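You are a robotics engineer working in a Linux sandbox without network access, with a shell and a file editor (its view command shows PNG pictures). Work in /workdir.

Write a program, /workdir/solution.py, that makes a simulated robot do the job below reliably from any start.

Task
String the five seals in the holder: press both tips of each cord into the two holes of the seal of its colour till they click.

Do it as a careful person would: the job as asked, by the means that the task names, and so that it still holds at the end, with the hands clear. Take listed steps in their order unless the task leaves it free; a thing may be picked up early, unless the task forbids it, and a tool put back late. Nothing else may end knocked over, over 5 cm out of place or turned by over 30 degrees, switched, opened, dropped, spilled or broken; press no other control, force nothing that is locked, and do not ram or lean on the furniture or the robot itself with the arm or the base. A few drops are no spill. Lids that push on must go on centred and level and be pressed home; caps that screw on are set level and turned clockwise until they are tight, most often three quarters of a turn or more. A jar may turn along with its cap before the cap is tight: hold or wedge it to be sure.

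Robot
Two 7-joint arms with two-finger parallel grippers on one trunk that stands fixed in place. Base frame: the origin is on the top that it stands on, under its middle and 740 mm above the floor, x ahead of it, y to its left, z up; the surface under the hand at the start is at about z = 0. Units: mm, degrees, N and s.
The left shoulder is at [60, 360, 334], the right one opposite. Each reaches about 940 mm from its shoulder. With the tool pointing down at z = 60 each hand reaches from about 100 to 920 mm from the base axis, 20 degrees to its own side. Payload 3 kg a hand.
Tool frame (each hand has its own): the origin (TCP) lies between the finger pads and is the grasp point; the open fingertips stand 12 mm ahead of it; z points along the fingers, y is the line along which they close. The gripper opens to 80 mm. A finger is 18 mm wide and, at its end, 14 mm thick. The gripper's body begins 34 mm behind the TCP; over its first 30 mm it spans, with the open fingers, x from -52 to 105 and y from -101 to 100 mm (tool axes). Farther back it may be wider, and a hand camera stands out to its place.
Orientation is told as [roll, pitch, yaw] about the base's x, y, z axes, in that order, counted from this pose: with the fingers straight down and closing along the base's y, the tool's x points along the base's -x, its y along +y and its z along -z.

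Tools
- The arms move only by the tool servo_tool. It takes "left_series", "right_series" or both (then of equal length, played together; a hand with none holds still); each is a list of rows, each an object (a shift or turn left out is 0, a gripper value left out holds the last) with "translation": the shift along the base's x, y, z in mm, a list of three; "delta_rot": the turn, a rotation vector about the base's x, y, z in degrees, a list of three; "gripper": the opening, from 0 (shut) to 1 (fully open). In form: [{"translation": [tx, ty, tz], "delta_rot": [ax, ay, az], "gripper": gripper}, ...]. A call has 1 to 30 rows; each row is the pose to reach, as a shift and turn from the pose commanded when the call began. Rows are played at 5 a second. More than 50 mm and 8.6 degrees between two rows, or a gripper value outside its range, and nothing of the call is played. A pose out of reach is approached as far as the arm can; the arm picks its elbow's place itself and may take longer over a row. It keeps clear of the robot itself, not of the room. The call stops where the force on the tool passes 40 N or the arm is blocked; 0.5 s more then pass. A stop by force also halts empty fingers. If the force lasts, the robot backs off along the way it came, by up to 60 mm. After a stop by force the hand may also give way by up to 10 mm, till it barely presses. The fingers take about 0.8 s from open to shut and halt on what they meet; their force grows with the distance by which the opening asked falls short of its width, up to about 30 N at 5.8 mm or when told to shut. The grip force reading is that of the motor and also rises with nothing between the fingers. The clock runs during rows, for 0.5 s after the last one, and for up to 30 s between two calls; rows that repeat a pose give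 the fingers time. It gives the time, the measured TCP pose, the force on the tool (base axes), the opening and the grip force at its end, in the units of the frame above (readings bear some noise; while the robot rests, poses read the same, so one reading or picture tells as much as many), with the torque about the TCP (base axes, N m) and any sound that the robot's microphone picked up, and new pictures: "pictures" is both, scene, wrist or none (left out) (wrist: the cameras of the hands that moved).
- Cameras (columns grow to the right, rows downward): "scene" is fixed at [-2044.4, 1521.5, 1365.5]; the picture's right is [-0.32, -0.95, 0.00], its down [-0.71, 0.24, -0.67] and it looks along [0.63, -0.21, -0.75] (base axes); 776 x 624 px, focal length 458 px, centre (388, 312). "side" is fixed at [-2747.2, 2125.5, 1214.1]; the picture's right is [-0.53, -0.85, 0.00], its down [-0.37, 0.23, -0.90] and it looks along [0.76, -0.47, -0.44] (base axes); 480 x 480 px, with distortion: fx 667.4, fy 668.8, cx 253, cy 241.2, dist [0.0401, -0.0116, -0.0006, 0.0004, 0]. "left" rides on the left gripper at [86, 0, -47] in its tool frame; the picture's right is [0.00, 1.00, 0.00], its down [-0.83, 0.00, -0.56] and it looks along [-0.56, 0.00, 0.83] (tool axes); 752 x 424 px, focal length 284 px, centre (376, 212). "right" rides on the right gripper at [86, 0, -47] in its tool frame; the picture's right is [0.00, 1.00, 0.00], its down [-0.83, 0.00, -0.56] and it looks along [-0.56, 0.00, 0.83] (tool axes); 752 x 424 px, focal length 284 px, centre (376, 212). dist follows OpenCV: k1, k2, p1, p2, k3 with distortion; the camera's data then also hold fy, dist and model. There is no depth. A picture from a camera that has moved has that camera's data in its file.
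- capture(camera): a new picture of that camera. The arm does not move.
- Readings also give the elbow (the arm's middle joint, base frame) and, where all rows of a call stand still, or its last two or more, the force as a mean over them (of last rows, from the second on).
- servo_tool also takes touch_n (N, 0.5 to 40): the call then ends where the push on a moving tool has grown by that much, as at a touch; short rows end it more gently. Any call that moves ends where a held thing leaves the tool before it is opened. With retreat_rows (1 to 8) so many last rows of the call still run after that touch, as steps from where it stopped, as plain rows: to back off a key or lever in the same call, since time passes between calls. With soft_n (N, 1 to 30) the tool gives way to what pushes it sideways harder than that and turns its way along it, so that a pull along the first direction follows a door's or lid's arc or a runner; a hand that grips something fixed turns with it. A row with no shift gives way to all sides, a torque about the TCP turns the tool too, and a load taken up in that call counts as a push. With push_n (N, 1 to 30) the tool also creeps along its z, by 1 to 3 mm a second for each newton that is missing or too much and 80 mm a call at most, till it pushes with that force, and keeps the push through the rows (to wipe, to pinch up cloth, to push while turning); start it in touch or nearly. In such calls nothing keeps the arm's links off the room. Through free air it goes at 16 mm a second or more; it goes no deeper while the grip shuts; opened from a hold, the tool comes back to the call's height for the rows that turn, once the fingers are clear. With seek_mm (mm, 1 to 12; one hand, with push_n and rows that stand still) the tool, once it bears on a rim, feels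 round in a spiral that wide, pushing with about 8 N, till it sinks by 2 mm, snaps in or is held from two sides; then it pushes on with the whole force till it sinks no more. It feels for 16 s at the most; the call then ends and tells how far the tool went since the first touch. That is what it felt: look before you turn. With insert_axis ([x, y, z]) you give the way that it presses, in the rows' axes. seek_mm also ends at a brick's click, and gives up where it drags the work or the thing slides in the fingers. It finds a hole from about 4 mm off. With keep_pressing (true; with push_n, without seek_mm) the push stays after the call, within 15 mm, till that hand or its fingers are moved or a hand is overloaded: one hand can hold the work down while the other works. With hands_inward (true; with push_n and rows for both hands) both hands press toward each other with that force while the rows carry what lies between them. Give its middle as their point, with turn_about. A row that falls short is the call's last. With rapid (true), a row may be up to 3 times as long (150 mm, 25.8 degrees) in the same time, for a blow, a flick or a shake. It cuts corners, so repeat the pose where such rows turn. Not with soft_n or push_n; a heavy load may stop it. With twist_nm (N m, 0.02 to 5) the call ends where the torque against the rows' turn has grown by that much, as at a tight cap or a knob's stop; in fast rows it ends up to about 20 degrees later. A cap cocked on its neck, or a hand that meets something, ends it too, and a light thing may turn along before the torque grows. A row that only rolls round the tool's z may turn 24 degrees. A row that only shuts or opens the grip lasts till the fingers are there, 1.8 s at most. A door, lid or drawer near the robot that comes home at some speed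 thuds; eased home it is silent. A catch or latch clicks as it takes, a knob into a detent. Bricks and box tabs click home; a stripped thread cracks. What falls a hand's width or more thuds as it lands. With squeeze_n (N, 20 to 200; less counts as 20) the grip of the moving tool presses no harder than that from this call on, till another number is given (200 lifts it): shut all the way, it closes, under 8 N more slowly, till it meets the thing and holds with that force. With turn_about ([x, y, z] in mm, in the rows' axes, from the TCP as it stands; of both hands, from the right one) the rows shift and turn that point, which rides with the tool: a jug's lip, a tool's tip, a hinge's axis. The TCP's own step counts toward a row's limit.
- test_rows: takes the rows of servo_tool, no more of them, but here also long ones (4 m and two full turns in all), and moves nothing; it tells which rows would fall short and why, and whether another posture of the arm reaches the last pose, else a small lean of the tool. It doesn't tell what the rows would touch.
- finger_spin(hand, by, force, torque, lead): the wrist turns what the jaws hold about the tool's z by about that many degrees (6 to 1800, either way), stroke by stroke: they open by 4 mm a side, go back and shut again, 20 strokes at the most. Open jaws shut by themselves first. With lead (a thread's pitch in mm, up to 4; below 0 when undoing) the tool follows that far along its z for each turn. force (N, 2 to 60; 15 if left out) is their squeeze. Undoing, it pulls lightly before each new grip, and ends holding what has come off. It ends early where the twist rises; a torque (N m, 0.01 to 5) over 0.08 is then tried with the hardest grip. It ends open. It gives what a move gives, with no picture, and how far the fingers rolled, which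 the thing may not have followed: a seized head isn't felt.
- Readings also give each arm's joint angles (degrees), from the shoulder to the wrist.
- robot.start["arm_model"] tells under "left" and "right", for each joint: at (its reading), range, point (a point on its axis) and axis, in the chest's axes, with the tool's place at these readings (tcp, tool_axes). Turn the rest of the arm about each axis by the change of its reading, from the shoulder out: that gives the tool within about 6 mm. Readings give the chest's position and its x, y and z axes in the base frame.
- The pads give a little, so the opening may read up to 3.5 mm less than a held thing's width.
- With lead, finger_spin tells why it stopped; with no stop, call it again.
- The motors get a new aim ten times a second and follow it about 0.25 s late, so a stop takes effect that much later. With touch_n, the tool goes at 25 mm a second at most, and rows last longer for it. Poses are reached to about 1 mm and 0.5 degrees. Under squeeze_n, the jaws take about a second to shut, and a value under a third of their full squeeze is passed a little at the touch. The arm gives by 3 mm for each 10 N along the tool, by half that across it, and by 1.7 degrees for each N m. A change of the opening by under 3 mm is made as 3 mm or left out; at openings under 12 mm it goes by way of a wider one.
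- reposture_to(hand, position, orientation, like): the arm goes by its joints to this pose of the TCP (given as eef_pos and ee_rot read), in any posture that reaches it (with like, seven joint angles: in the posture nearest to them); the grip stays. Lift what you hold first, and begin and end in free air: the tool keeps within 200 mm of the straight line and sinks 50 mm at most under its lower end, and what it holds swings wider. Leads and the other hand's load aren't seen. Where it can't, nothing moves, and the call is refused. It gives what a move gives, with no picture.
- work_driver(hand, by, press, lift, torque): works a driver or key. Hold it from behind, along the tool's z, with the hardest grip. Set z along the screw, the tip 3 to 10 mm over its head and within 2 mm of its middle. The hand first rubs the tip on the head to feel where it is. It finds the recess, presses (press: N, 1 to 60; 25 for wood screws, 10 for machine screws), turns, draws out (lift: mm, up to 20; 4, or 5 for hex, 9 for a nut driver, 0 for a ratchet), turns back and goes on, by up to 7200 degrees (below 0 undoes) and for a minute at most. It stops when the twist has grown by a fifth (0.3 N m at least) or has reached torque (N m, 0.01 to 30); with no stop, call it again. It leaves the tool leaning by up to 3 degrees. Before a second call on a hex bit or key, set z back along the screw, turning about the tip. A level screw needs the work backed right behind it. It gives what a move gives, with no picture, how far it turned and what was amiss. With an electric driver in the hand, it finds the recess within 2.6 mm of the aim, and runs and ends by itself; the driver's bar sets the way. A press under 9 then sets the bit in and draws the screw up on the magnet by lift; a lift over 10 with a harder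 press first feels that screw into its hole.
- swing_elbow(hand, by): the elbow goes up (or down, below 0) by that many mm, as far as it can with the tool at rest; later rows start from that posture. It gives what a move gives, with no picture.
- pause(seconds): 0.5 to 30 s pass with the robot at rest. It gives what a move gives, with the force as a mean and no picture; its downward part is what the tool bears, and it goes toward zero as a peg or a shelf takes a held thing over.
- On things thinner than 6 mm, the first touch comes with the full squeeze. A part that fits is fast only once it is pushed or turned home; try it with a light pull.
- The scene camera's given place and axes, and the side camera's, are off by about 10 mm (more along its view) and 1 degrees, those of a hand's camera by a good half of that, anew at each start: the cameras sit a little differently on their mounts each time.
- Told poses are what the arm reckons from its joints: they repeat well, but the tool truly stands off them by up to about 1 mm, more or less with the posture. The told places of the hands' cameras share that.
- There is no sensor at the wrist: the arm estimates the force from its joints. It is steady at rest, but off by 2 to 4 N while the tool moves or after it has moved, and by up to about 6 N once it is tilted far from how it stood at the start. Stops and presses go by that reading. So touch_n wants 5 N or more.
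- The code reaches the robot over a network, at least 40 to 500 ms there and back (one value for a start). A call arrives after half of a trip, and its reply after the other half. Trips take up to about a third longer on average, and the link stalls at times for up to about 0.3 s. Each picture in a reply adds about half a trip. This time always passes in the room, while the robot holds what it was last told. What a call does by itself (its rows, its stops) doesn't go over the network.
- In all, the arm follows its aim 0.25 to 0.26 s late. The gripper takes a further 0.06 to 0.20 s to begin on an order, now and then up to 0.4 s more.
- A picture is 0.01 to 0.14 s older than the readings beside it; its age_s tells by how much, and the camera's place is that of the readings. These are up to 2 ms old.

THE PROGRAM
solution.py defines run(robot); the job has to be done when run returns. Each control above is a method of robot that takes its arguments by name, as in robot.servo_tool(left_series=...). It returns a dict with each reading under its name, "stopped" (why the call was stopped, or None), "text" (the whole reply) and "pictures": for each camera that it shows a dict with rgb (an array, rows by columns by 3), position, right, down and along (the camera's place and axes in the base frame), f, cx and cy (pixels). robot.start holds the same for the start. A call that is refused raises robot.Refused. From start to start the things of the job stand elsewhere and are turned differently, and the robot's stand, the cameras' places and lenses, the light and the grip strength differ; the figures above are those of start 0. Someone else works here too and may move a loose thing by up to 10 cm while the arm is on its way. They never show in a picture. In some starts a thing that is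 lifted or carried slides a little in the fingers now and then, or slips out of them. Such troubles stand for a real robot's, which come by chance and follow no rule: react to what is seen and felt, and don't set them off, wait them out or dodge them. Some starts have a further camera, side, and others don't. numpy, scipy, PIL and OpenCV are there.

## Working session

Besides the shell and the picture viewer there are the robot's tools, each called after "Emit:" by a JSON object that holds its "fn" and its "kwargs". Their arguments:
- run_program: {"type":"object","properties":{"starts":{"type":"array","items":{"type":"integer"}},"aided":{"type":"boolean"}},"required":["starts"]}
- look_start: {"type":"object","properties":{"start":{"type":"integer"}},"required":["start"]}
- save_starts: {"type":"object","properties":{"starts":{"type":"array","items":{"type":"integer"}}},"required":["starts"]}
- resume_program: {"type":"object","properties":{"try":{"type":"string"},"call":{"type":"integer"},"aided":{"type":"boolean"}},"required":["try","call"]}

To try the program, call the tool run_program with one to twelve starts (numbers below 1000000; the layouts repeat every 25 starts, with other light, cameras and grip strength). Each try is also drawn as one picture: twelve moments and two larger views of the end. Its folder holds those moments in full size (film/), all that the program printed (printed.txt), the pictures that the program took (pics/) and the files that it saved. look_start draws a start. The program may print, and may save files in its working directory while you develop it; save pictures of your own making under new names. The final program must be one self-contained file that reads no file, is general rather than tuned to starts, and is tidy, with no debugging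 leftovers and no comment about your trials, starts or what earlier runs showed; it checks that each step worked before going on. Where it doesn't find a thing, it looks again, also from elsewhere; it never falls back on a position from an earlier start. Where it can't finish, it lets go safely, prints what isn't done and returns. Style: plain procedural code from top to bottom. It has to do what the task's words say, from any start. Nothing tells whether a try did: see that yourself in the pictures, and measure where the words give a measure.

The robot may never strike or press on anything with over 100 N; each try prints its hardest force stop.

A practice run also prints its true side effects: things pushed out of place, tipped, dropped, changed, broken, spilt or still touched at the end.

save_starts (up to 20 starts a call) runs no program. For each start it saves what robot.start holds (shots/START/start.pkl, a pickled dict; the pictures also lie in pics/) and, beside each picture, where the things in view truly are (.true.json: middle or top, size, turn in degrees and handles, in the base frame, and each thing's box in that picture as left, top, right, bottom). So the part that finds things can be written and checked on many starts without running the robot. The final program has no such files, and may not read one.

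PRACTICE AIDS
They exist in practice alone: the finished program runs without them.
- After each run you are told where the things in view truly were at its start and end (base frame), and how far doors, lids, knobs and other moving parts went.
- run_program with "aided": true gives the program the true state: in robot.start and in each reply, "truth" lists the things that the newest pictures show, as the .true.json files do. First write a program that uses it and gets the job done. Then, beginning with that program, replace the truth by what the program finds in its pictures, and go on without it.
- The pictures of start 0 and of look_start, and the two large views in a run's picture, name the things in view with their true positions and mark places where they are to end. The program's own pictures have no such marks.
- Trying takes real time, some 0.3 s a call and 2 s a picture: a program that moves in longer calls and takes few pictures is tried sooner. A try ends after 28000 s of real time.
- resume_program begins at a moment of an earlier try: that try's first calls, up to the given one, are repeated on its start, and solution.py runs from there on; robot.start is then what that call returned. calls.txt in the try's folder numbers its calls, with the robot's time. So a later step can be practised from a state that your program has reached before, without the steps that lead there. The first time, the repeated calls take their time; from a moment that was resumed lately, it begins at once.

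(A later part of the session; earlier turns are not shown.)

```bash
cd /workdir && ls && wc -l src/*.py && cat dev/build.sh && cat dev/wrap.py && cat dev/off.py && cat dev/exp2.py
```

```text
__pycache__
dev
pics
runs
shots
solution.py
src
start0
   98 src/10_head.py
  200 src/20_kin.py
  195 src/30_motion.py
  138 src/40_camera.py
  185 src/45_tips.py
  167 src/50_survey.py
  203 src/60_plan.py
  228 src/70_act.py
   69 src/80_run.py
 1483 total
#!/bin/bash
cd /workdir
if [ "$1" = final ]; then cat src/*.py | grep -v '#D$' > solution.py; else cat src/*.py dev/wrap.py $@ > solution.py; fi
python3 -m py_compile solution.py && wc -l solution.py


# ---- practice only
import pickle as _pk, time as _time, builtins as _b
np.set_printoptions(precision=1, suppress=True, linewidth=250, legacy='1.25')
_S = SimpleNamespace(job=None, n=0, truth=[], f=None, calls=0)
def log(*a):
    if _S.f is None: _S.f = open('log.txt', 'w')
    _b.print('%4d c%d' % (_S.job.now['time_s'], _S.calls), *a, file=_S.f, flush=True)
def print(*a):
    log('PRINT', *a)
    if not a[0].startswith('Trying'): _b.print(*a)
def truth(job, x):
    if isinstance(x, str):
        return [t['centre'] for t in _S.truth if t['name'] == x + ' seal']
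    T = [t for t in _S.truth if t['name'] == x.colour + ' cord tip']
    if not T: return ''
    t = min(T, key=lambda t: np.linalg.norm(t['centre'] - x.centre))
    return 'T-me %s yaw %s tilt %s' % (t['centre'] - x.centre, t.get('yaw'), t.get('tilt'))
class _R:
    def __init__(s, r): s.r = r; s.start = r.start; s.Refused = r.Refused
    def __getattr__(s, name):
        def call(**k):
            try: out = getattr(s.r, name)(**k)
            except s.Refused as e:
                log('REFUSED', name, str(e)[:30], k.get('hand'), joints(_S.job, k.get('hand', 'left')).round().tolist(), np.round(k.get('like', [])).tolist()); raise
            s_ = out.get('stopped'); _S.calls += 1
            if 'truth' in out: _S.truth = out['truth']
            if s_: log('STOPPED', name, s_[:90])
            for key in out:
                if 'out of reach' in key: log('SHORT', str(out[key])[:150])
            if out.get('heard'): log('HEARD', out['heard'])
            if 'heard' not in out and any(w in out.get('text', '') for w in ('snap', 'pop', 'thud')): log('TEXTHEARD', out['text'][-200:])
            return out
        return call
_new_job, _look, _survey = new_job, look, survey
def new_job(robot):
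    _S.job = _new_job(_R(robot)); return _S.job
def look(job, hand):
    shot = _look(job, hand)
    _pk.dump(dict({k: v for k, v in vars(shot).items() if k != 'rgb'}, truth=_S.truth, hand=hand, q=joints(job, hand), held=job.held), open('shot%03d.pkl' % _S.calls, 'wb'))
    return shot
def _save(job, name):
    d = {k: v for k, v in vars(job).items() if k not in ('robot', 'grid', 'ink')}
    d['now'] = {k: v for k, v in job.now.items() if k not in ('pictures', 'text', 'arm_model')}
    _pk.dump(d, open(name + '%03d.pkl' % _S.calls, 'wb'))
def survey(job, colours):
    _save(job, 'job')
    return _survey(job, colours)
import sys, glob, pickle, re, os
sys.path.insert(0, '/workdir')
import numpy as np
src = ''.join(open(f).read() for f in sorted(glob.glob('/workdir/src/*.py')))
exec(compile(src, '/workdir/solution.py', 'exec'))
np.set_printoptions(precision=1, suppress=True, linewidth=200, legacy='1.25')
def log(*a): print(*a)
def truth(*a): return ''
num = lambda f: int(re.findall(r'\d+', os.path.basename(f))[0])
def rundir(run): return glob.glob('/workdir/runs/%s*' % run)[0]
def load_shot(run, c):
    d = rundir(run)
    shots = sorted(map(num, glob.glob(d + '/shot*.pkl')))
    pics = sorted([f for f in glob.glob(d + '/pics/*.png') if num(f) > 0], key=num)
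    k = int(np.argmin([abs(s - c) for s in shots]))
    s = pickle.load(open(d + '/shot%03d.pkl' % shots[k], 'rb'))
    rgb = cv2.imread(pics[k])[..., ::-1]
    shot = new_shot(dict(rgb=rgb, f=s['f'], cx=s['middle'][0] + .5, cy=s['middle'][1] + .5), s['place'], s['axes'], s['opening'], s['mount'])
    shot.truth, shot.hand, shot.raw, shot.q = s['truth'], s['hand'], rgb, s.get('q')
    return shot
def load_job(run, c):
    d = rundir(run)
    n = max(k for k in map(num, glob.glob(d + '/job*.pkl')) if k <= c)
    job = SimpleNamespace(**pickle.load(open(d + '/job%03d.pkl' % n, 'rb')))
    job.grid = level_grid(MAP_MIDDLE, MAP_HALF, BARREL_RADIUS, 1)
    m = min(k for k in map(num, glob.glob(d + '/shot*.pkl')) if k > n)
    shot = load_shot(run, m)
    found, job.ink = tips_in(job, shot, COLOURS, job.grid)
    job.tips = {c: [t for t in found[c] if t.score > 1.15][:2 - len(job.filled[c])] for c in COLOURS}
    return job
def worst(way, q):
    m = shortfalls(way, q, 0)
    B = arm_balls(15); nb = len(B)
    for qq, r in zip(q, m):
        k = r.argmax()
        print(qq.round(), tool_pose(way.hand, qq)[0].round(), round(r[k], 1), B[k] if k < nb else 'joint %d' % (k - nb + 1) if k < nb + 7 else 'fence %d' % (k - nb - 7))

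_S.presses = 0
_bear, _play = bear_down, play
def bear_down(job, force, floor, step=1.5):
    if step == 1.5 and job.held and force > 22:
        _S.presses += 1
        if _S.presses in (1, 4): return
    return _bear(job, force, floor, step)
def play(job, hand, rows, **o):
    if len(rows) == 3 and rows[2].get('translation') == [0, 0, 2] and not job.clicked: rows = rows[2:]
    return _play(job, hand, rows, **o)
```

```bash
cd /workdir && cat src/10_head.py src/2*.py src/3*.py
```

```text
"""Strings five loop seals: both tips of each cord go into the seal of its colour.

A tip lies on the bench but goes in upright.  So it is taken with the hand leaning
one way and pressed home with the hand leaning the other way.  A tip that cannot be
taken like that is first laid down where it can.  Units are mm, degrees and N.
"""
from itertools import islice
from types import SimpleNamespace

import cv2
import numpy as np
from scipy.optimize import least_squares
from scipy.spatial.transform import Rotation

HANDS = ('right', 'left')
SIDE = {'left': 1, 'right': -1}
OTHER = {'left': 'right', 'right': 'left'}
COLOURS = ('red', 'gold', 'blue', 'green', 'white')
UP = np.array([0.0, 0.0, 1.0])

# The arms.
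LIMITS = np.array([[-164, 164], [-99, 99], [-164, 164], [6, 174], [-164, 164], [-33, 179], [-209, 119]], float)
UPPER_ARM, FOREARM, ELBOW_OFFSET, WRIST_OFFSET, WRIST_TO_TCP = 316.0, 384.0, 82.5, 88.0, 207.0
FINGERS_DOWN = np.diag([-1.0, 1.0, -1.0])
CAMERA_PLACE, CAMERA_GAZE = np.array([86.0, 0.0, -47.0]), np.array([-0.45, 0.0, 0.89])
CAMERA_AXES = np.array([[0.0, -0.8269, -0.5623], [1.0, 0.0, 0.0], [0.0, -0.5623, 0.8269]])
MOUNT_SPREAD = np.array([5, 5, 5, 0.7, 0.7, 0.7, 0.4])
FINGER_OUTLINE = [[(10, -1, 13.5), (10, 15, 13.5), (10, -1, -7), (10, 16, -7)],
                  [(12, 6, -4), (12, 17, -4), (13, 12, -40), (13, 36, -40), (13, 31, -18)]]
PARKED = np.array([40.0, -8.0, -58.0, 138.0, 0.0, 45.0, -20.0])
READY = np.array([55.0, -10.0, 0.0, 135.0, 0.0, 55.0, -45.0])

# The things of the job.  Places along a tip count from its middle toward the pin.
BARREL_RADIUS, PIN_RADIUS, CORD_RADIUS = 4.0, 1.8, 1.2
TIP_TAIL, TIP_TAPER, TIP_SHOULDER, TIP_END = -14.5, -8.5, 5.5, 14.5
TINTS = {'red': (0.69, 0.15, 0.16), 'gold': (0.53, 0.37, 0.10), 'blue': (0.16, 0.26, 0.58),
         'green': (0.17, 0.57, 0.26), 'white': (0.35, 0.33, 0.32)}
BARREL_PROFILE = [(TIP_TAIL, 1.8), (TIP_TAPER, BARREL_RADIUS), (TIP_SHOULDER, BARREL_RADIUS)]
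PIN_PROFILE = [(TIP_SHOULDER, PIN_RADIUS), (11.5, PIN_RADIUS), (TIP_END, 0.7)]
CORD_LENGTH, PIN_DEPTH = 235.0, 9.0
SEAL_TOP, SEAL_HALF, SEAL_PITCH, HOLE_OFFSET = 54.0, (5.5, 18.0), 80.0, 10.5
HOLDER_HALF = (23.0, 200.0, 15.0)
CHART_WIDTH, CHART_HEIGHT, CHART_LEAN = 300.0, 205.0, 30.0
MAP_MIDDLE, MAP_HALF = np.array([220.0, 0.0]), np.array([260.0, 380.0])

# How the work is done.
NARROW = 15.0
PRESS_GRIP = SimpleNamespace(lean=45, flip=0, skew=0, at=-7.3, opening=NARROW)
CARRY_GRIPS = [SimpleNamespace(lean=lean, flip=flip, skew=skew, at=-2.0, opening=NARROW + 0.3 * abs(skew))
               for lean in (0, 20, 40, -15) for flip in (0, 180) for skew in (0, 25, -25, 50, -50, 70, -70, 89)]
PICK_LIFT, PRESS_LIFT = 45.0 * UP, 62.0 * UP
SLACK_SPAN = 170.0
ROUTE_SHARES, FREE_HEIGHT, CARRY_HEIGHT = (0, 0.2, 0.8, 1), 125.0, 95.0
PROBES = [(0, 0), (-2, 0), (2, 0), (0, 2), (0, -2), (-4, 0), (4, 0)]
MOST_STEPS, MOST_SETBACKS = 70, 9
MOST_STEPS = 34  #D
CALIBRATION_VIEWS = [(180, 34, 350, 0), (100, 20, 210, -30), (-170, 0, 220, 60), (-90, 42, 210, -30),
                     (-130, 25, 260, 0), (135, 25, 260, 0), (180, 20, 300, 0)]
SURVEY_VIEWS = [(-70, 0, 180, 34, 340), (30, 0, 180, 40, 330), (-100, -130, -150, 30, 240), (-100, 130, 150, 30, 240)]


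class Setback(Exception):
    """A step did not work out; the caller looks again and tries anew."""


# ---------------------------------------------------------------- geometry

def unit(v):
    v = np.asarray(v, float)
    return v / np.maximum(np.linalg.norm(v, axis=-1, keepdims=True), 1e-9)


def rot(vector):
    return Rotation.from_rotvec(np.radians(vector)).as_matrix()


def rotvec(matrix):
    return np.degrees(Rotation.from_matrix(matrix).as_rotvec())


def heading(azimuth):
    a = np.radians(azimuth)
    return np.stack([np.cos(a), np.sin(a), 0 * a], -1)


def azimuth_of(v):
    return np.degrees(np.arctan2(v[1], v[0]))


def wrapped(angle):
    return (angle + 180.0) % 360.0 - 180.0


def leaning(azimuth, lean):
    """Tool axes with the camera on the side of azimuth and the fingers leaning toward it."""
    return rot([0, 0, azimuth + 180.0]) @ rot([0, lean, 0]) @ FINGERS_DOWN


# ---------------------------------------------------------------- kinematics

def shoulder(hand):
    return np.array([60.0, 360.0 * SIDE[hand], 334.0])


def turned(axes, about, angle):
    """A stack of frames, each turned about one of its own axes (radians)."""
    i, j = (about + 1) % 3, (about + 2) % 3
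    c, s = np.cos(angle)[:, None], np.sin(angle)[:, None]
    out = axes.copy()
    out[:, :, i] = c * axes[:, :, i] + s * axes[:, :, j]
    out[:, :, j] = c * axes[:, :, j] - s * axes[:, :, i]
    return out


def link_frames(hand, q):
    """Origin and axes of the seven links for a stack of postures; the last is the tool."""
    a = np.radians(np.atleast_2d(q))
    mirror = -SIDE[hand]
    top = np.tile(shoulder(hand), (len(a), 1))
    r1 = turned(np.tile(np.eye(3), (len(a), 1, 1)), 2, mirror * a[:, 0])
    r2 = turned(r1, 1, a[:, 1])
    r3 = turned(r2, 2, mirror * a[:, 2])
    elbow = top + r3 @ [ELBOW_OFFSET, 0, UPPER_ARM]
    r4 = turned(r3, 1, a[:, 3])
    wrist = elbow + r4 @ [-ELBOW_OFFSET, 0, FOREARM]
    r5 = turned(r4, 2, mirror * a[:, 4])
    r6 = turned(r5, 1, a[:, 5])
    tcp = wrist + r6 @ [-WRIST_OFFSET, 0, WRIST_TO_TCP]
    r7 = turned(r6, 2, mirror * a[:, 6])
    return [(top, r1), (top, r2), (elbow, r3), (elbow, r4), (wrist, r5), (wrist, r6), (tcp, r7)]


def tool_pose(hand, q):
    place, axes = link_frames(hand, q)[-1]
    return place[0], axes[0]


def tool_places(hand, q):
    return link_frames(hand, q)[-1][0]


def joint_room(q):
    return np.minimum(q - LIMITS[:, 0], LIMITS[:, 1] - q)


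def postures(hand, place, axes, step=3.0):
    """The elbow-up postures that reach a tool pose, in closed form for a range of last joint angles."""
    mirror = -SIDE[hand]
    q7 = np.radians(np.arange(LIMITS[6, 0] + 4, LIMITS[6, 1] - 4, step))
    r6 = turned(np.tile(axes, (len(q7), 1, 1)), 2, -mirror * q7)
    span = place - r6 @ [-WRIST_OFFSET, 0, WRIST_TO_TCP] - shoulder(hand)
    a, b = np.hypot(UPPER_ARM, ELBOW_OFFSET), np.hypot(FOREARM, ELBOW_OFFSET)
    span6 = np.einsum('nij,ni->nj', r6, span)
    with np.errstate(invalid='ignore', divide='ignore'):
        q4 = (np.arccos(((span ** 2).sum(1) - a * a - b * b) / (2 * a * b))
              + np.arctan2(ELBOW_OFFSET, UPPER_ARM) + np.arctan2(ELBOW_OFFSET, FOREARM))
        along = ELBOW_OFFSET * np.sin(q4) + UPPER_ARM * np.cos(q4) + FOREARM
        spread = np.arccos(along / np.hypot(span6[:, 0], span6[:, 2]))
    found = []
    for wrist_way in (1, -1):
        q6 = (np.arctan2(-span6[:, 0], span6[:, 2]) + wrist_way * spread + 1.5) % (2 * np.pi) - 1.5
        r5 = turned(r6, 1, -q6)
        span5 = np.einsum('nij,ni->nj', r5, span)
        q5 = np.arctan2(span5[:, 1], -span5[:, 0])
        r3 = turned(turned(r5, 2, -q5), 1, -q4)
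        for s in (1, -1):
            q1 = np.arctan2(s * r3[:, 1, 2], s * r3[:, 0, 2])
            q2 = s * np.arccos(np.clip(r3[:, 2, 2], -1, 1))
            q3 = np.arctan2(s * r3[:, 2, 1], -s * r3[:, 2, 0])
            found.append(np.degrees(np.stack([mirror * q1, q2, mirror * q3, q4, mirror * q5, q6, q7], 1)))
    q = np.concatenate(found)
    return q[(joint_room(q) >= 4).all(1) & (np.abs(q[:, 2]) < 95) & (q[:, 0] > -45) & (np.abs(q[:, 1]) < 75)]


def shifted(hand, q, shift, turn=np.zeros(3)):
    """The postures that a stack of postures ends in when the tool is shifted and turned."""
    start, facing = link_frames(hand, q)[-1]
    for share in (0.25, 0.5, 0.75, 1, 1):
        frames = link_frames(hand, q)
        place, axes = frames[-1]
        spins = np.stack([a[:, :, 1] if k % 2 else -SIDE[hand] * a[:, :, 2] for k, (_, a) in enumerate(frames)], 1)
        levers = place[:, None] - np.stack([frames[k][0] for k in (0, 0, 0, 3, 4, 4, 6)], 1)
        effect = np.dstack([np.cross(spins, levers), 200 * spins])
        error = np.hstack([start + share * shift - place, 100 * np.cross(axes, rot(share * turn) @ facing, axis=1).sum(2)])
        pull = np.linalg.solve(effect.transpose(0, 2, 1) @ effect + 25 * np.eye(6), error[..., None])
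        q = q + np.degrees(effect @ pull)[..., 0]
    return q


# ---------------------------------------------------------------- clearances

def arm_balls(opening):
    """Balls (link, x, y, z, radius) that cover an arm, its hand, its camera and its fingers."""
    finger = opening / 2 + 7
    balls = [(1, 0, 80, 0, 60), (1, 0, 30, 70, 60), (1, 0, 0, 160, 60),
             (2, -82, 0, -85, 60), (2, 0, 55, 0, 58), (3, 0, -55, 0, 58), (3, 0, 0, 0, 58), (3, -82, 0, 75, 60),
             (4, 0, 0, -235, 62), (4, 0, 45, -180, 52), (4, 0, 80, -130, 38), (4, 0, 90, -90, 36),
             (4, 0, 95, -50, 38), (4, 0, 45, 0, 52), (4, 0, 82, 0, 52),
             (5, 0, 0, 0, 52), (5, -45, 0, -5, 50), (5, -85, 0, 10, 50), (5, -86, 0, -38, 50), (5, -88, 0, 60, 48),
             (6, 0, 50, -130, 27), (6, 0, 70, -127, 23), (6, 0, -65, -118, 12), (6, 0, -93, -112, 14),
             (6, 0, 0, -95, 33), (6, 26, 0, -120, 22), (6, -26, 0, -120, 22),
             (6, 91, 0, -59, 22), (6, 65, 0, -78, 12), (6, 45, 0, -85, 12)]
    balls += [(6, 0, y, z, 22) for y in (-83, -55, -28, 0, 28, 55, 83) for z in (-85, -52)]
    balls += [(6, -41, y, z, 15) for y in (-8, 8) for z in (-56, -76)]
    balls += [(6, 0, s * (finger + y), z, r) for s in (1, -1) for y, z, r in ((0, 2, 12), (8, -20, 14))]
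    return np.array(balls, float)


def box(centre, half, axes=np.eye(3)):
    return np.asarray(centre, float), np.asarray(axes, float), np.asarray(half, float), 0.0


def rod(a, b, radius):
    """A capsule, told as a box without width that has a rounded skin."""
    a, b = np.asarray(a, float), np.asarray(b, float)
    z = unit(b - a)
    x = unit(np.cross(z, [0.31, 0.77, 0.55]))
    return (a + b) / 2, np.stack([x, np.cross(z, x), z], 1), np.array([0, 0, np.linalg.norm(b - a) / 2]), radius


def distance_to(solids, points):
    """Signed distance from each point to the nearest of some solids."""
    flat = np.ascontiguousarray(points.reshape(-1, 3).T, np.float32)
    nearest = np.full(flat.shape[1], 1e4, np.float32)
    for centre, axes, half, skin in solids:
        d = np.abs(np.float32(axes.T) @ flat - np.float32(centre @ axes)[:, None]) - np.float32(half)[:, None]
        out = np.maximum(d, 0)
        gap = np.sqrt((out * out).sum(0)) + np.minimum(d.max(0), 0) - np.float32(skin)
        np.minimum(nearest, gap, out=nearest)
    return nearest.reshape(points.shape[:-1]).astype(float)


def base_solids(hand, spare=0):
    x, y, z = shoulder(hand)
    return [rod([x, y, 0], [x, y, 70], 102), rod([x, y, 0], [x, y, z], 62 + spare), box([x - 70, y, 60], [85, 98, 60])]


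def mast_solids():
    return [rod([0, 0, 100], [-160, 0, 900], 30), rod([0, 0, -10], [0, 0, 20], 54), box([-14, 0, 96], [86, 25, 6])]


def bench_solids():
    """The bench top, the walls, and the room left for the stores at the back of the bench."""
    return [box([300, 0, -100], [2000, 2000, 100]), box([740, 0, 500], [100, 2000, 1000]),
            box([300, -880, 500], [2000, 100, 1000]),
            box([545, 600, 0], [105, 230, 110]), box([545, -600, 0], [100, 240, 175])]


def chart_solids(foot, azimuth, half_width):
    """A board that leans back from the middle of its lower edge, and the stand behind it."""
    flat = rot([0, 0, azimuth])
    board = flat @ rot([0, CHART_LEAN, 0])
    return [box(foot + board @ [8, 0, CHART_HEIGHT / 2], [10, half_width, CHART_HEIGHT / 2 + 2], board),
            box(foot + flat @ [125, 0, 90], [25, half_width, 90], flat)]


def idle_arm_solids(hand, q):
    frames = [(place[0], axes[0]) for place, axes in link_frames(hand, q)]
    parts = [(0, (0, -80, 0), (0, 80, 0), 60), (0, (0, 0, -120), (0, -70, -20), 60), (1, (0, 60, 30), (0, 0, 230), 66),
             (2, (0, -60, 0), (0, 60, 0), 66), (3, (0, 0, 0), (-82, 0, 90), 70), (4, (0, 0, -260), (0, 70, 0), 74),
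             (5, (0, 0, 0), (-88, 0, -20), 68), (6, (0, 0, -220), (0, 0, -40), 60), (6, (0, -70, -80), (0, 70, -80), 62),
             (6, (0, 0, -80), (91, 0, -59), 30)]
    return [rod(frames[k][0] + frames[k][1] @ a, frames[k][0] + frames[k][1] @ b, r) for k, a, b, r in parts]


def job_solids(job):
    """The holder, the seals, the chart and the tips that stand in the seals."""
    standing = [holes[k] for colour, holes in job.holes.items() for k in job.filled[colour]]
    return sum(job.things.values(), []) + [rod(hole, hole + 17 * UP, BARREL_RADIUS + 0.5) for hole in standing]


def surroundings(job, hand, other_posture=PARKED):
    """All that one arm has to keep clear of, apart from itself."""
    other = OTHER[hand]
    return (bench_solids() + mast_solids() + base_solids(other, 40) + idle_arm_solids(other, other_posture)
            + job_solids(job))


def clearances(hand, q, solids, opening):
    """For a stack of postures, how far each ball of the arm is from the solids and from the arm's own links."""
    balls = arm_balls(opening)
    frames = link_frames(hand, q)
    link, radius = balls[:, 0].astype(int), balls[:, 4]
    centres = np.concatenate([frames[k][0][:, None] + balls[link == k, 1:4] @ frames[k][1].transpose(0, 2, 1)
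                              for k in range(1, 7)], 1)
    gap = distance_to(solids, centres)
    gap[:, link >= 4] = np.minimum(gap[:, link >= 4], distance_to(base_solids(hand), centres[:, link >= 4]))
    own = [(0, link >= 4, SHOULDER_SOLIDS), (4, (link == 6) & (balls[:, 3] > -100), FOREARM_SOLIDS)]
    for k, chosen, parts in own:
        local = (centres[:, chosen] - frames[k][0][:, None]) @ frames[k][1]
        gap[:, chosen] = np.minimum(gap[:, chosen], distance_to(parts, local))
    return gap - radius


SHOULDER_SOLIDS = [rod((0, -80, 0), (0, 80, 0), 60), rod((0, 0, -120), (0, -70, -20), 60)]
FOREARM_SOLIDS = [rod((0, 0, 0), (0, 80, 0), 48), rod((0, 85, 0), (0, 70, -200), 36)]


# ---------------------------------------------------------------- planning a way

def shortfalls(way, q, slack):
    """By how much each posture of a stack misses each demand of a way; slack widens the demands."""
    gap = clearances(way.hand, q, way.solids, way.opening)
    return np.hstack([way.gap + slack * way.more_gap - gap, 3 * (way.room + 3 * slack - joint_room(q))])


def is_clear(way, a, b, grace=0):
    q = np.linspace(a, b, int(np.abs(b - a).max() / 1.5) + 2)
    return shortfalls(way, q, 0).max() <= grace


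def relaxed(way, q):
    """Bends a chain of postures toward its route and away from whatever is too near, and keeps it short."""
    n = len(q) - 2
    chain = np.kron(2 * np.eye(n) - np.eye(n, k=1) - np.eye(n, k=-1), np.eye(7))
    nudges = np.vstack([np.zeros(7), 0.3 * np.eye(7)])
    aims = np.stack([np.interp(np.arange(1, n + 1) / (n + 1), ROUTE_SHARES, column) for column in way.route.T], 1)
    for _ in range(40):
        trials = (q[1:-1, None] + nudges).reshape(-1, 7)
        miss = shortfalls(way, trials, 1).reshape(n, 8, -1)
        stray = tool_places(way.hand, trials).reshape(n, 8, 3) - aims[:, None]
        tautness = 0.3 if way.carrying else np.where(stray[:, :1] * UP < 0, 0.2, 0.01)
        miss = np.dstack([miss * (miss[:, :1] > 0), tautness * stray])
        slope = (miss[:, 1:] - miss[:, :1]) / 0.3
        stiffness = chain + 0.3 * np.eye(7 * n)
        for i in range(n):
            stiffness[7 * i:7 * i + 7, 7 * i:7 * i + 7] += 0.5 * slope[i] @ slope[i].T
        pull = 2 * q[1:-1] - q[:-2] - q[2:] + 0.5 * np.einsum('njk,nk->nj', slope, miss[:, 0])
        step = -np.linalg.solve(stiffness, pull.ravel()).reshape(n, 7)
        q[1:-1] += step * min(0.7, 8 / (np.abs(step).max() + 1e-9))
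        if np.abs(step).max() < 0.4:
            break
    return q


def is_one_move(way, q):
    """Whether the arm may go from the first of some postures to the last by its joints in one call."""
    place = tool_places(way.hand, np.linspace(q[0], q[-1], len(q)))
    stray = place - tool_places(way.hand, q)
    bulge = np.linalg.norm(place - np.linspace(place[0], place[-1], len(q)), axis=1).max()
    dip = min(place[0, 2], place[-1, 2]) - place[:, 2].min()
    stride, leeway = (80, 20) if way.carrying else (120, 150)
    return (np.abs(q[-1] - q[0]).max() <= stride and np.linalg.norm(stray, axis=1).max() < leeway
            and stray[:, 2].min() > -25 and bulge < 110 and dip < 30 and is_clear(way, q[0], q[-1]))


def fewest_moves(way, q):
    stops, i = [], 0
    while i < len(q) - 1:
        i = next((j for j in range(len(q) - 1, i, -1) if is_one_move(way, q[i:j + 1])), None)
        if i is None:
            return None
        stops.append(q[i])
    return stops


def new_way(job, hand, start, goal, corners):
    """The demands on a way between two postures.  A tip is carried by two corners; an empty hand stays over the cords."""
    ends, opening = np.array([start, goal]), job.now[hand + '_opening']
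    solids = surroundings(job, hand, joints(job, OTHER[hand]))
    gap = clearances(hand, ends, solids, opening).min(0)
    a, b = tool_places(hand, ends)
    route = a + np.outer(ROUTE_SHARES, b - a)
    route[1:3] = np.maximum(route[1:3], [-np.inf, -np.inf, FREE_HEIGHT]) if corners is None else corners
    return SimpleNamespace(hand=hand, solids=solids, opening=opening, route=route, carrying=corners is not None,
                           gap=np.minimum(gap - 2, 14.0), more_gap=np.clip(gap - 10, 5, 14),
                           room=np.minimum(joint_room(ends).min(0) - 0.1, 3.0))


def plan_way(way, start, goal, dice, detour):
    """The postures to stop at from start to goal, by the shortest way that is clear or by a detour."""
    middle = (start + goal) / 2
    least = int(np.linalg.norm(np.diff(way.route, axis=0), axis=1).sum() / 50)
    for attempt in range(detour, detour + 7):
        via = np.append(READY[:6], middle[6]) + (attempt > 1) * dice.normal(0, 22, 7) if attempt else middle
        legs = [np.linspace(a, b, max(int(np.abs(b - a).max() / 11) + 4, least)) for a, b in ((start, via), (via, goal))]
        stops = fewest_moves(way, relaxed(way, np.vstack([legs[0], legs[1][1:]])))
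        if stops:
            if attempt: log('detour', attempt, start.round().tolist(), goal.round().tolist())  #D
            return stops
    log('NOWAY', way.hand, start.round(1).tolist(), goal.round(1).tolist())  #D
    raise Setback('there is no clear way to the next posture')


# ---------------------------------------------------------------- moving

def note(job, reply):
    job.now.update(reply)
    job.clicked |= any(sound in str(reply.get('heard')) for sound in ('snap', 'click'))
    return reply


def joints(job, hand):
    return np.array(job.now[hand + '_joint angles'], float)


def pose(job, hand):
    turn = Rotation.from_euler('xyz', job.now[hand + '_ee_rot'], degrees=True).as_matrix()
    return np.array(job.now[hand + '_eef_pos'], float), turn @ FINGERS_DOWN


def play(job, hand, rows, **options):
    return note(job, job.robot.servo_tool(**{hand + '_series': rows}, **options))


def glide(job, hand, place, axes=None, stride=12.0, **options):
    """Moves the tool in a straight line, by stride mm a row."""
    here, facing = pose(job, hand)
    shift, turn = place - here, np.zeros(3) if axes is None else rotvec(axes @ facing.T)
    n = int(np.clip(np.ceil(max(np.linalg.norm(shift) / stride, np.linalg.norm(turn) / 6)), 1, 30))
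    rows = [{'translation': (shift * k / n).tolist(), 'delta_rot': (turn * k / n).tolist()} for k in range(1, n + 1)]
    return play(job, hand, rows, **options)


def glide_freely(job, hand, place, axes=None, stride=12.0):
    reply = glide(job, hand, place, axes, stride)
    if reply['stopped'] or np.linalg.norm(pose(job, hand)[0] - place) > 4:
        raise Setback('the hand fell short of its aim')


def set_fingers(job, hand, opening):
    return play(job, hand, [{'gripper': opening / 80}])


def swing_to(job, hand, q):
    """Moves an arm by its joints; tells whether it took the order."""
    place, axes = tool_pose(hand, q)
    angles = Rotation.from_matrix(axes @ FINGERS_DOWN).as_euler('xyz', degrees=True)
    try:
        reply = note(job, job.robot.reposture_to(hand=hand, position=place.tolist(), orientation=angles.tolist(),
                                                 like=q.tolist()))
    except job.robot.Refused:
        return False
    if reply['stopped']:
        raise Setback('the arm was stopped on its way')
    return True


def travel(job, hand, goal, corners=None):
    """Takes an arm to a posture through free air, and plans anew where it strays from the way or refuses it."""
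    stops, refusals = [], 0
    while refusals < 8:
        q = joints(job, hand)
        way = new_way(job, hand, q, goal, corners)
        if not stops or not is_clear(way, q, stops[0], 3):
            stops = plan_way(way, q, goal, job.dice, int(refusals) // 2)
            refusals += 0.25
        if swing_to(job, hand, stops[0]):
            stops.pop(0)
            if not stops:
                return
        else:
            refusals += 1
            if not swing_to(job, hand, (q + stops[0]) / 2):
                stops, refusals = [], refusals + 1
    raise Setback('the arm does not keep to its way')


def best_posture(hand, place, axes, solids, opening, near, least_gap=15.0):
    """A posture for a tool pose that has room to move and lies near another one, or None."""
    q = postures(hand, place, axes)
    if not len(q):
        return None
    gap = clearances(hand, q, solids, opening).min(1)
    merit = np.minimum(gap, 30) + np.minimum(joint_room(q).min(1), 15) - 0.15 * np.linalg.norm(q - near, axis=1)
    best = np.argmax(merit - 1000 * (gap < least_gap))
    return q[best] if gap[best] >= least_gap else None


def view_pose(target, azimuth, lean, distance):
    """The tool pose whose camera sees a target in the middle of the part of its picture that the fingers leave."""
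    axes = leaning(azimuth, lean)
    return np.asarray(target, float) - axes @ (CAMERA_PLACE + distance * CAMERA_GAZE), axes


def reach(job, hand, place, axes, opening, lift, least_gap=4.0):
    """How an arm best hovers at lift from a tool pose so that it can glide there, or None."""
    solids = surroundings(job, hand)
    high = postures(hand, place + lift, axes)
    if not len(high):
        return None
    low = shifted(hand, high, -lift)
    gap = np.minimum(clearances(hand, high, solids, opening) - 3, clearances(hand, low, solids, opening))[:, :-4]
    room = np.minimum(joint_room(high), joint_room(low)).min(1)
    merit = (np.minimum(gap.min(1), 15) + 0.5 * np.minimum(gap[:, :15].min(1), 40) + np.minimum(room, 15)
             - 0.04 * np.linalg.norm((high - READY)[:, :6], axis=1) - 0.6 * np.clip(25 - high[:, 5], 0, 30)
             - 1000 * ((gap.min(1) < least_gap) | (room < 4)))
    best = merit.argmax()
    if merit[best] < -500:
        return None
    return SimpleNamespace(hand=hand, place=place, axes=axes, opening=opening, lift=lift, hover=high[best], merit=merit[best])
```

```bash
cd /workdir && cat src/40_camera.py src/45_tips.py
```

```text
# ---------------------------------------------------------------- pictures

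def new_shot(picture, place, axes, opening, mount):
    """A picture in colours that count from the bench's grey, with the tool pose that it was taken from."""
    rgb = np.asarray(picture['rgb'], np.float32)
    sample = rgb[::4, ::4].reshape(-1, 3) + 1
    light = sample.mean(1, keepdims=True)
    rgb = rgb / (np.median(sample / light, 0) * np.median(light))
    return SimpleNamespace(rgb=rgb, place=place, axes=axes, mount=mount, opening=opening,
                           f=picture['f'], middle=np.array([picture['cx'], picture['cy']]) - 0.5)


def look(job, hand):
    note(job, job.robot.pause(seconds=0.5))
    picture = job.robot.capture(camera=hand)['pictures'][hand]
    return new_shot(picture, *pose(job, hand), job.now[hand + '_opening'], job.mount[hand])


def camera_of(shot):
    """Place and axes of a shot's camera; mount holds the shift and turn by which it sits off its told place."""
    eye = shot.place + shot.axes @ (CAMERA_PLACE + shot.mount[:3])
    return eye, shot.axes @ CAMERA_AXES @ rot(shot.mount[3:])


def pixels_of(shot, points):
    eye, axes = camera_of(shot)
    local = (points - eye) @ axes
    return shot.middle + shot.f * local[..., :2] / np.maximum(local[..., 2:], 1e-3)


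def rays_of(shot, pixels):
    eye, axes = camera_of(shot)
    flat = (pixels - shot.middle) / shot.f
    return eye, unit(np.concatenate([flat, np.ones_like(flat[..., :1])], -1) @ axes.T)


def in_sight(shot):
    """The mask of the pixels that the fingers do not cover."""
    mask = np.ones(shot.rgb.shape[:2], np.uint8)
    for side in (1, -1):
        for part in FINGER_OUTLINE:
            corners = np.array([(x, side * (shot.opening / 2 + y), z) for half, y, z in part for x in (-half, half)])
            pixels = pixels_of(shot, shot.place + corners @ shot.axes.T)
            cv2.fillConvexPoly(mask, cv2.convexHull(np.int32(np.round(pixels))), 0)
    return mask


def level_grid(middle, half, height, step):
    x, y = (np.arange(-h, h + step / 2, step) + m for m, h in zip(middle[:2], half))
    return np.stack(np.broadcast_arrays(x[:, None], y[None, :], float(height)), -1)


def sampled(shot, picture, points):
    """The values of a picture, or of a map made from it, at a grid of points in the room."""
    pixels = np.float32(np.clip(pixels_of(shot, points), -9, 9999))
    return cv2.remap(picture, pixels[..., 0], pixels[..., 1], cv2.INTER_LINEAR)


def disc(radius, step, hollow=-9.0):
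    n = int(radius / step) + 1
    r = step * np.hypot(*np.mgrid[-n:n + 1, -n:n + 1])
    weight = np.clip((radius - r) / step + 0.5, 0, 1) * np.clip((r - hollow) / step + 0.5, 0, 1)
    return np.float32(weight / weight.sum())


def peaks(score, least, apart):
    top = (score >= cv2.dilate(score, np.ones((2 * apart + 1,) * 2))) & (score > least)
    found = np.argwhere(top)
    return found[np.argsort(-score[top])]


# ---------------------------------------------------------------- seals

def holes_in(shot, middle, half):
    """The dark round spots at the height of the seals' tops within some area."""
    step = 0.5
    grid = level_grid(middle, half, SEAL_TOP, step)
    value = sampled(shot, shot.rgb * in_sight(shot)[..., None], grid).max(2)
    inner = cv2.filter2D(value, -1, disc(1.6, step))
    soft = cv2.GaussianBlur(value, (0, 0), 1.2)
    around = np.min([np.roll(soft, np.int32(np.round(heading(a)[:2] * 4.1 / step)), (0, 1)) for a in range(0, 360, 30)], 0)
    depth = cv2.GaussianBlur(cv2.filter2D(value, -1, disc(3.8, step, 2.6)) - cv2.filter2D(value, -1, disc(2.6, step)), (0, 0), 1)
    holes = []
    for i, j in peaks(np.float32(depth * (around > 1.2 * inner + 0.08)), 0.05, 6)[:60]:
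        patch = depth[i - 1:i + 2, j - 1:j + 2]
        if patch.shape == (3, 3):
            slip = [(p[2] - p[0]) / max(4 * p[1] - 2 * p[0] - 2 * p[2], 1e-6) for p in (patch[:, 1], patch[1])]
            holes.append(grid[i, j] + step * np.append(np.clip(slip, -1, 1), 0))
    return holes


def colour_name(rgb):
    tint = rgb / rgb.sum()
    return min(COLOURS, key=lambda colour: np.linalg.norm(tint - TINTS[colour]))


def seals_in(shot, middle, half):
    """The seals that show both their holes, each as the two holes' places, by colour."""
    holes = holes_in(shot, middle, half)
    best = {}
    for a in holes:
        for b in holes:
            if b[1] - a[1] > HOLE_OFFSET and abs(np.linalg.norm(b - a) / (2 * HOLE_OFFSET) - 1) < 0.12:
                across = np.cross(UP, unit(b - a))
                between = np.array([[a + t * (b - a) + s * across for t in (0.25, 0.4, 0.5, 0.6, 0.75)] for s in (-2, 0, 2)])
                beside = np.array([[(a + b) / 2 + s * across for s in (-10, 10)]])
                top, off = sampled(shot, shot.rgb, between).reshape(-1, 3), sampled(shot, shot.rgb, beside)
                value = top.max(1)
                flaw = value.std() / value.mean() + 0.3 * off.max(2).min() / value.mean()
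                colour = colour_name(top.mean(0))
                if flaw < best.get(colour, (0.3,))[0]:
                    best[colour] = flaw, np.array([a, b])
    return {colour: pair for colour, (_, pair) in best.items()}


def fit_mount(shots, sightings):
    """Finds how a camera sits on its hand from the holes seen in differently turned shots; gives the holes."""
    mount = shots[0].mount
    colours = [colour for colour in COLOURS if any(colour in seen for seen in sightings)]
    first = [np.median([seen[colour] for seen in sightings if colour in seen], 0) for colour in colours]
    marks = [(shot, colours.index(colour), pixels_of(shot, pair))
             for shot, seen in zip(shots, sightings) for colour, pair in seen.items()]

    def holes_of(x):
        return np.dstack([x[7:].reshape(-1, 2, 2), np.full((len(colours), 2), SEAL_TOP + x[6])])

    def misfit(x):
        mount[:] = x[:6]
        holes = holes_of(x)
        return np.concatenate([x[:7] / MOUNT_SPREAD] + [(pixels_of(shot, holes[k]) - seen).ravel() / 0.6 for shot, k, seen in marks])

    x = np.concatenate([mount, [0], np.array(first)[..., :2].ravel()])
    for loss in ('soft_l1', 'cauchy'):
        x = least_squares(misfit, x, loss=loss, f_scale=3).x
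    error = np.abs(misfit(x)[7:]).reshape(-1, 4).max(1) * 0.6
    return dict(zip(colours, holes_of(x))), error


# ---------------------------------------------------------------- the chart

def chart_points(foot, azimuth, across, up):
    """Places on the chart's board; foot and azimuth may be stacks."""
    back, side = heading(azimuth)[..., None, :], heading(azimuth + 90)[..., None, :]
    slope = np.sin(np.radians(CHART_LEAN)) * back + np.cos(np.radians(CHART_LEAN)) * UP
    return foot[..., None, :] + np.asarray(across)[:, None] * side + np.asarray(up)[:, None] * slope


def find_chart(shots, front):
    """The middle of the chart's lower edge and the way that it leans, from its bright outline, or None."""
    n, half = 14, CHART_WIDTH / 2
    rim = np.array([(a, 0, 0, 1) for a in np.linspace(8 - half, half - 8, 2 * n)]
                   + [(s * half, u, -s, 0) for s in (1, -1) for u in np.linspace(10, 130, n)])
    lights = [in_sight(shot) * (9 + np.log(np.maximum(cv2.GaussianBlur(shot.rgb.min(2), (0, 0), 1), 1))) for shot in shots]

    def contrast(guess, reach):
        total = 0
        for shot, light in zip(shots, lights):
            inside, outside = (sampled(shot, light, chart_points(guess * [1, 1, 0], guess[:, 2], *(rim[:, :2] + r * rim[:, 2:]).T))
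                               for r in (reach, -reach))
            total += np.where(np.minimum(inside, outside) > 8.9, np.clip(inside - outside, -0.3, 0.3), 0).mean(1)
        return total / len(shots)

    guess = np.mgrid[front:500:7, -300:301:8, -40:41:3].reshape(3, -1).T.astype(float)
    score = np.concatenate([contrast(part, 6) for part in np.array_split(guess, 12)])
    guess = guess[score.argmax()] + np.mgrid[-8:9:2, -10:11:2, -4:5].reshape(3, -1).T
    score = contrast(guess, 3)
    best = guess[score.argmax()]
    return (best * [1, 1, 0], best[2]) if score.max() > 0.08 else None


# ---------------------------------------------------------------- cords and tips

def inks(rgb, ground):
    """How much of each cord's colour, and of brass, the pixels hold; ground is the brightness around them."""
    light = rgb.mean(-1)
    chroma = (rgb - light[..., None]) / (3 * light[..., None] + 0.3)
    hues = np.float32([TINTS[colour] for colour in COLOURS[:4]]) - np.float32(1 / 3)
    amount = chroma @ np.float32(unit(hues)).T
    nearest = amount.argmax(-1)
    ink = {colour: np.clip(1.7 * amount[..., k] / np.linalg.norm(hues[k]) - 0.25, 0, 1) * (nearest == k)
           for k, colour in enumerate(COLOURS[:4])}
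    ink['brass'] = np.clip(amount[..., 1] / 0.09 - 0.25, 0, 1) * (nearest == 1)
    ink['white'] = np.clip((light / (ground + 0.05) - 1.15) / 0.55, 0, 1) * np.clip(2.5 - amount.max(-1) / 0.03, 0, 1)
    return ink


def hidden_by(shot, solids, mask):
    """Clears the pixels of a mask that some boxes cover."""
    signs = np.mgrid[-1:2:2, -1:2:2, -1:2:2].reshape(3, -1).T
    eye, view = camera_of(shot)
    for centre, axes, half, _ in solids:
        corners = centre + (signs * half) @ axes.T
        if ((corners - eye) @ view[:, 2]).min() > 5:
            cv2.fillConvexPoly(mask, cv2.convexHull(np.int32(np.round(pixels_of(shot, corners)))), 0)
    return mask


def ink_maps(shot, grid, screens):
    """The inks on a level grid with a step of 1 mm, leaving out what lies behind the fingers or some boxes."""
    rgb = sampled(shot, shot.rgb, grid)
    seen = sampled(shot, np.float32(hidden_by(shot, screens, in_sight(shot))), grid) > 0.99
    light = np.where(seen, rgb.mean(2), 1)
    ground = cv2.medianBlur(np.uint8(np.clip(100 * light, 0, 255)), 31) / np.float32(100)
    return {name: np.float32(ink * seen) for name, ink in inks(rgb, ground).items()}


def tips_on(ink, grid, colour):
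    """The tips of one colour on a map of inks, the likeliest first."""
    marks = [(t, s, 1 / 15, 0) for t in (-9, -6, -3, 0, 3) for s in (-2.5, 0, 2.5)]
    marks += [(t, k * s, -1 / 10, 0) for t, s in ((-17, 6), (-12, 6.5), (-6, 7.5), (1, 7.5), (8.5, 4.5), (13, 4.5)) for k in (1, -1)]
    marks += [(t, 0, 0, 0.7 / 3) for t in (8, 10, 12)] + [(-15, 0, 0.15, 0)]
    marks += [(t, s, 0, -0.15) for t, s in ((18, 0), (20, 0), (17, 3.5), (17, -3.5), (10, 5), (10, -5))]
    along, across, of_colour, of_brass = np.float32(marks).T
    trials = np.mgrid[-5:9, -1:2, 0:360:10].reshape(3, -1).T
    ahead, aside = heading(trials[:, 2])[:, None, :2], heading(trials[:, 2] + 90)[:, None, :2]
    spots = np.float32((trials[:, :1] + along)[..., None] * ahead + (trials[:, 1:2] + across)[..., None] * aside)
    tips = []
    for cell in peaks(cv2.GaussianBlur(ink[colour], (0, 0), 2.8), 0.5, 3)[:40]:
        rows, columns = spots[..., 0] + np.float32(cell[0]), spots[..., 1] + np.float32(cell[1])
        score = (cv2.remap(ink[colour], columns, rows, cv2.INTER_LINEAR) @ of_colour
                 + cv2.remap(ink['brass'], columns, rows, cv2.INTER_LINEAR) @ of_brass)
        t, s, azimuth = trials[score.argmax()]
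        centre = grid[tuple(cell)] + t * heading(azimuth) + s * heading(azimuth + 90)
        tips.append(SimpleNamespace(colour=colour, centre=centre, way=heading(azimuth), score=score.max()))
    kept = []
    for tip in sorted(tips, key=lambda tip: -tip.score):
        if tip.score > 0.7 and all(np.linalg.norm(barrel_of(tip) - barrel_of(other)) > 7 for other in kept):
            kept.append(tip)
    return kept


def barrel_of(tip):
    return tip.centre - 3 * tip.way


def outline_gap(shot, pixels, centre, way, profile):
    """How far pixels lie outside the picture of a round, convex part of a tip."""
    fan = heading(np.arange(0, 360, 15.0))[:, :2]
    side = unit(np.cross(way, [0.01, 0.02, 1]))
    ring = fan @ [side, np.cross(way, side)]
    outline = pixels_of(shot, np.concatenate([centre + t * way + r * ring for t, r in profile]))
    ahead = unit(outline[-len(fan):].mean(0) - outline[:len(fan)].mean(0))
    normals = (fan @ [ahead, ahead[::-1] * [-1, 1]]).T
    return (pixels @ normals - (outline @ normals).max(0)).max(1)


def patch_round(shot, centre, way, profile):
    """The visible pixels within the picture of a round body, with their inks."""
    rows, columns = np.nonzero(in_sight(shot))
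    pixels = np.stack([columns, rows], 1)
    pixels = pixels[np.abs(pixels - pixels_of(shot, centre)).max(1) < 100]
    pixels = pixels[outline_gap(shot, pixels, centre, way, profile) < 0]
    if len(pixels) < 100:
        raise Setback('the tip is out of sight')
    rgb = shot.rgb[pixels[:, 1], pixels[:, 0]]
    return SimpleNamespace(shot=shot, pixels=pixels, ink=inks(rgb, np.percentile(rgb.mean(1), 40)))


def covered_by(patch, centre, way):
    """How far a tip's barrel and its pin would cover each pixel of a patch."""
    barrel, pin = (0.5 - 0.5 * np.tanh(outline_gap(patch.shot, patch.pixels, centre, way, profile))
                   for profile in (BARREL_PROFILE, PIN_PROFILE))
    return barrel, pin * (1 - barrel)


def mismatch(patch, colour, centre, way):
    barrel, pin = covered_by(patch, centre, way)
    if colour == 'gold':
        return barrel + 0.7 * pin - patch.ink['gold']
    return np.concatenate([barrel - patch.ink[colour], 0.7 * (pin - patch.ink['brass'])])


def direction(azimuth, pitch):
    return np.cos(np.radians(pitch)) * heading(azimuth) + np.sin(np.radians(pitch)) * UP


def fit_tip(shots, tip):
    """Refines the place and direction of a tip till its outline fits some shots."""
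    x = np.append(tip.centre, [azimuth_of(tip.way), 0])
    for _ in range(2):
        patches = [patch_round(shot, x[:3], direction(*x[3:]), [(-13, 7), (-9, 9), (8, 9), (19, 5)]) for shot in shots]

        def misfit(x):
            return np.concatenate([mismatch(patch, tip.colour, x[:3], direction(*x[3:])) for patch in patches] + [x[4:] / 20])

        x = least_squares(misfit, x, x_scale=[1, 1, 1, 5, 5], loss='soft_l1', f_scale=0.4, max_nfev=20).x
    return SimpleNamespace(colour=tip.colour, centre=x[:3], way=direction(*x[3:]))


def lowest_of(centre, way):
    """The height of the lowest point of a tip."""
    return centre[2] + min(t * way[2] - r * np.hypot(*way[:2]) for t, r in BARREL_PROFILE + PIN_PROFILE)


def slide_in(shots, held):
    """How far a held tip has slid along itself and aside, from the edges that all of some shots show round its pin."""
    step = 0.25
    t, s = np.mgrid[-4:25:step, -7:7:step]
    points = held.centre + t[..., None] * held.way + s[..., None] * np.array([0, 1, 0])
    views = [sampled(shot, shot.rgb, shot.place + points @ shot.axes.T) for shot in shots]
    slopes = np.array([np.gradient(cv2.GaussianBlur(np.log(view + 0.15), (0, 0), 1), step, axis=(0, 1)) for view in views])
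    along, across = np.minimum(np.linalg.norm(slopes, axis=-1), 0.6).min(0)
    brass = np.min([inks(view, 1)['brass'] for view in views], 0)
    slides = np.mgrid[-7:7.1:step, -2:2.1:step].reshape(2, -1).T

    def mean_at(values, marks):
        cells = np.int32(np.round((slides[:, None] + [(a, k * b) for a, b in marks for k in (1, -1)] - [t[0, 0], s[0, 0]]) / step))
        return values[cells[..., 0], cells[..., 1]].mean(1)

    pin = mean_at(brass, [(a, 0.6) for a in (6.5, 8, 9.5, 11, 12.5)])
    score = (mean_at(across, [(a, PIN_RADIUS) for a in (6.5, 8, 9.5, 11)] + [(12.5, 1.4), (13.7, 0.9), (3.5, 4), (4.5, 4)])
             + mean_at(along, [(TIP_SHOULDER, 2.6), (TIP_SHOULDER, 3.3), (TIP_END, 0)]) * 0.6
             + pin * 0.4 - np.linalg.norm(slides, axis=1) * 0.01)
    return slides[score.argmax()], pin[score.argmax()]


def crossing(a, b, through_a, through_b):
    """Where two lines of sight come nearest each other, and how near."""
    u, v = unit(through_a - a), unit(through_b - b)
    s, t = np.linalg.lstsq(np.stack([u, -v], 1), b - a, rcond=None)[0]
    return (a + s * u + b + t * v) / 2, np.linalg.norm(a + s * u - b - t * v)
```

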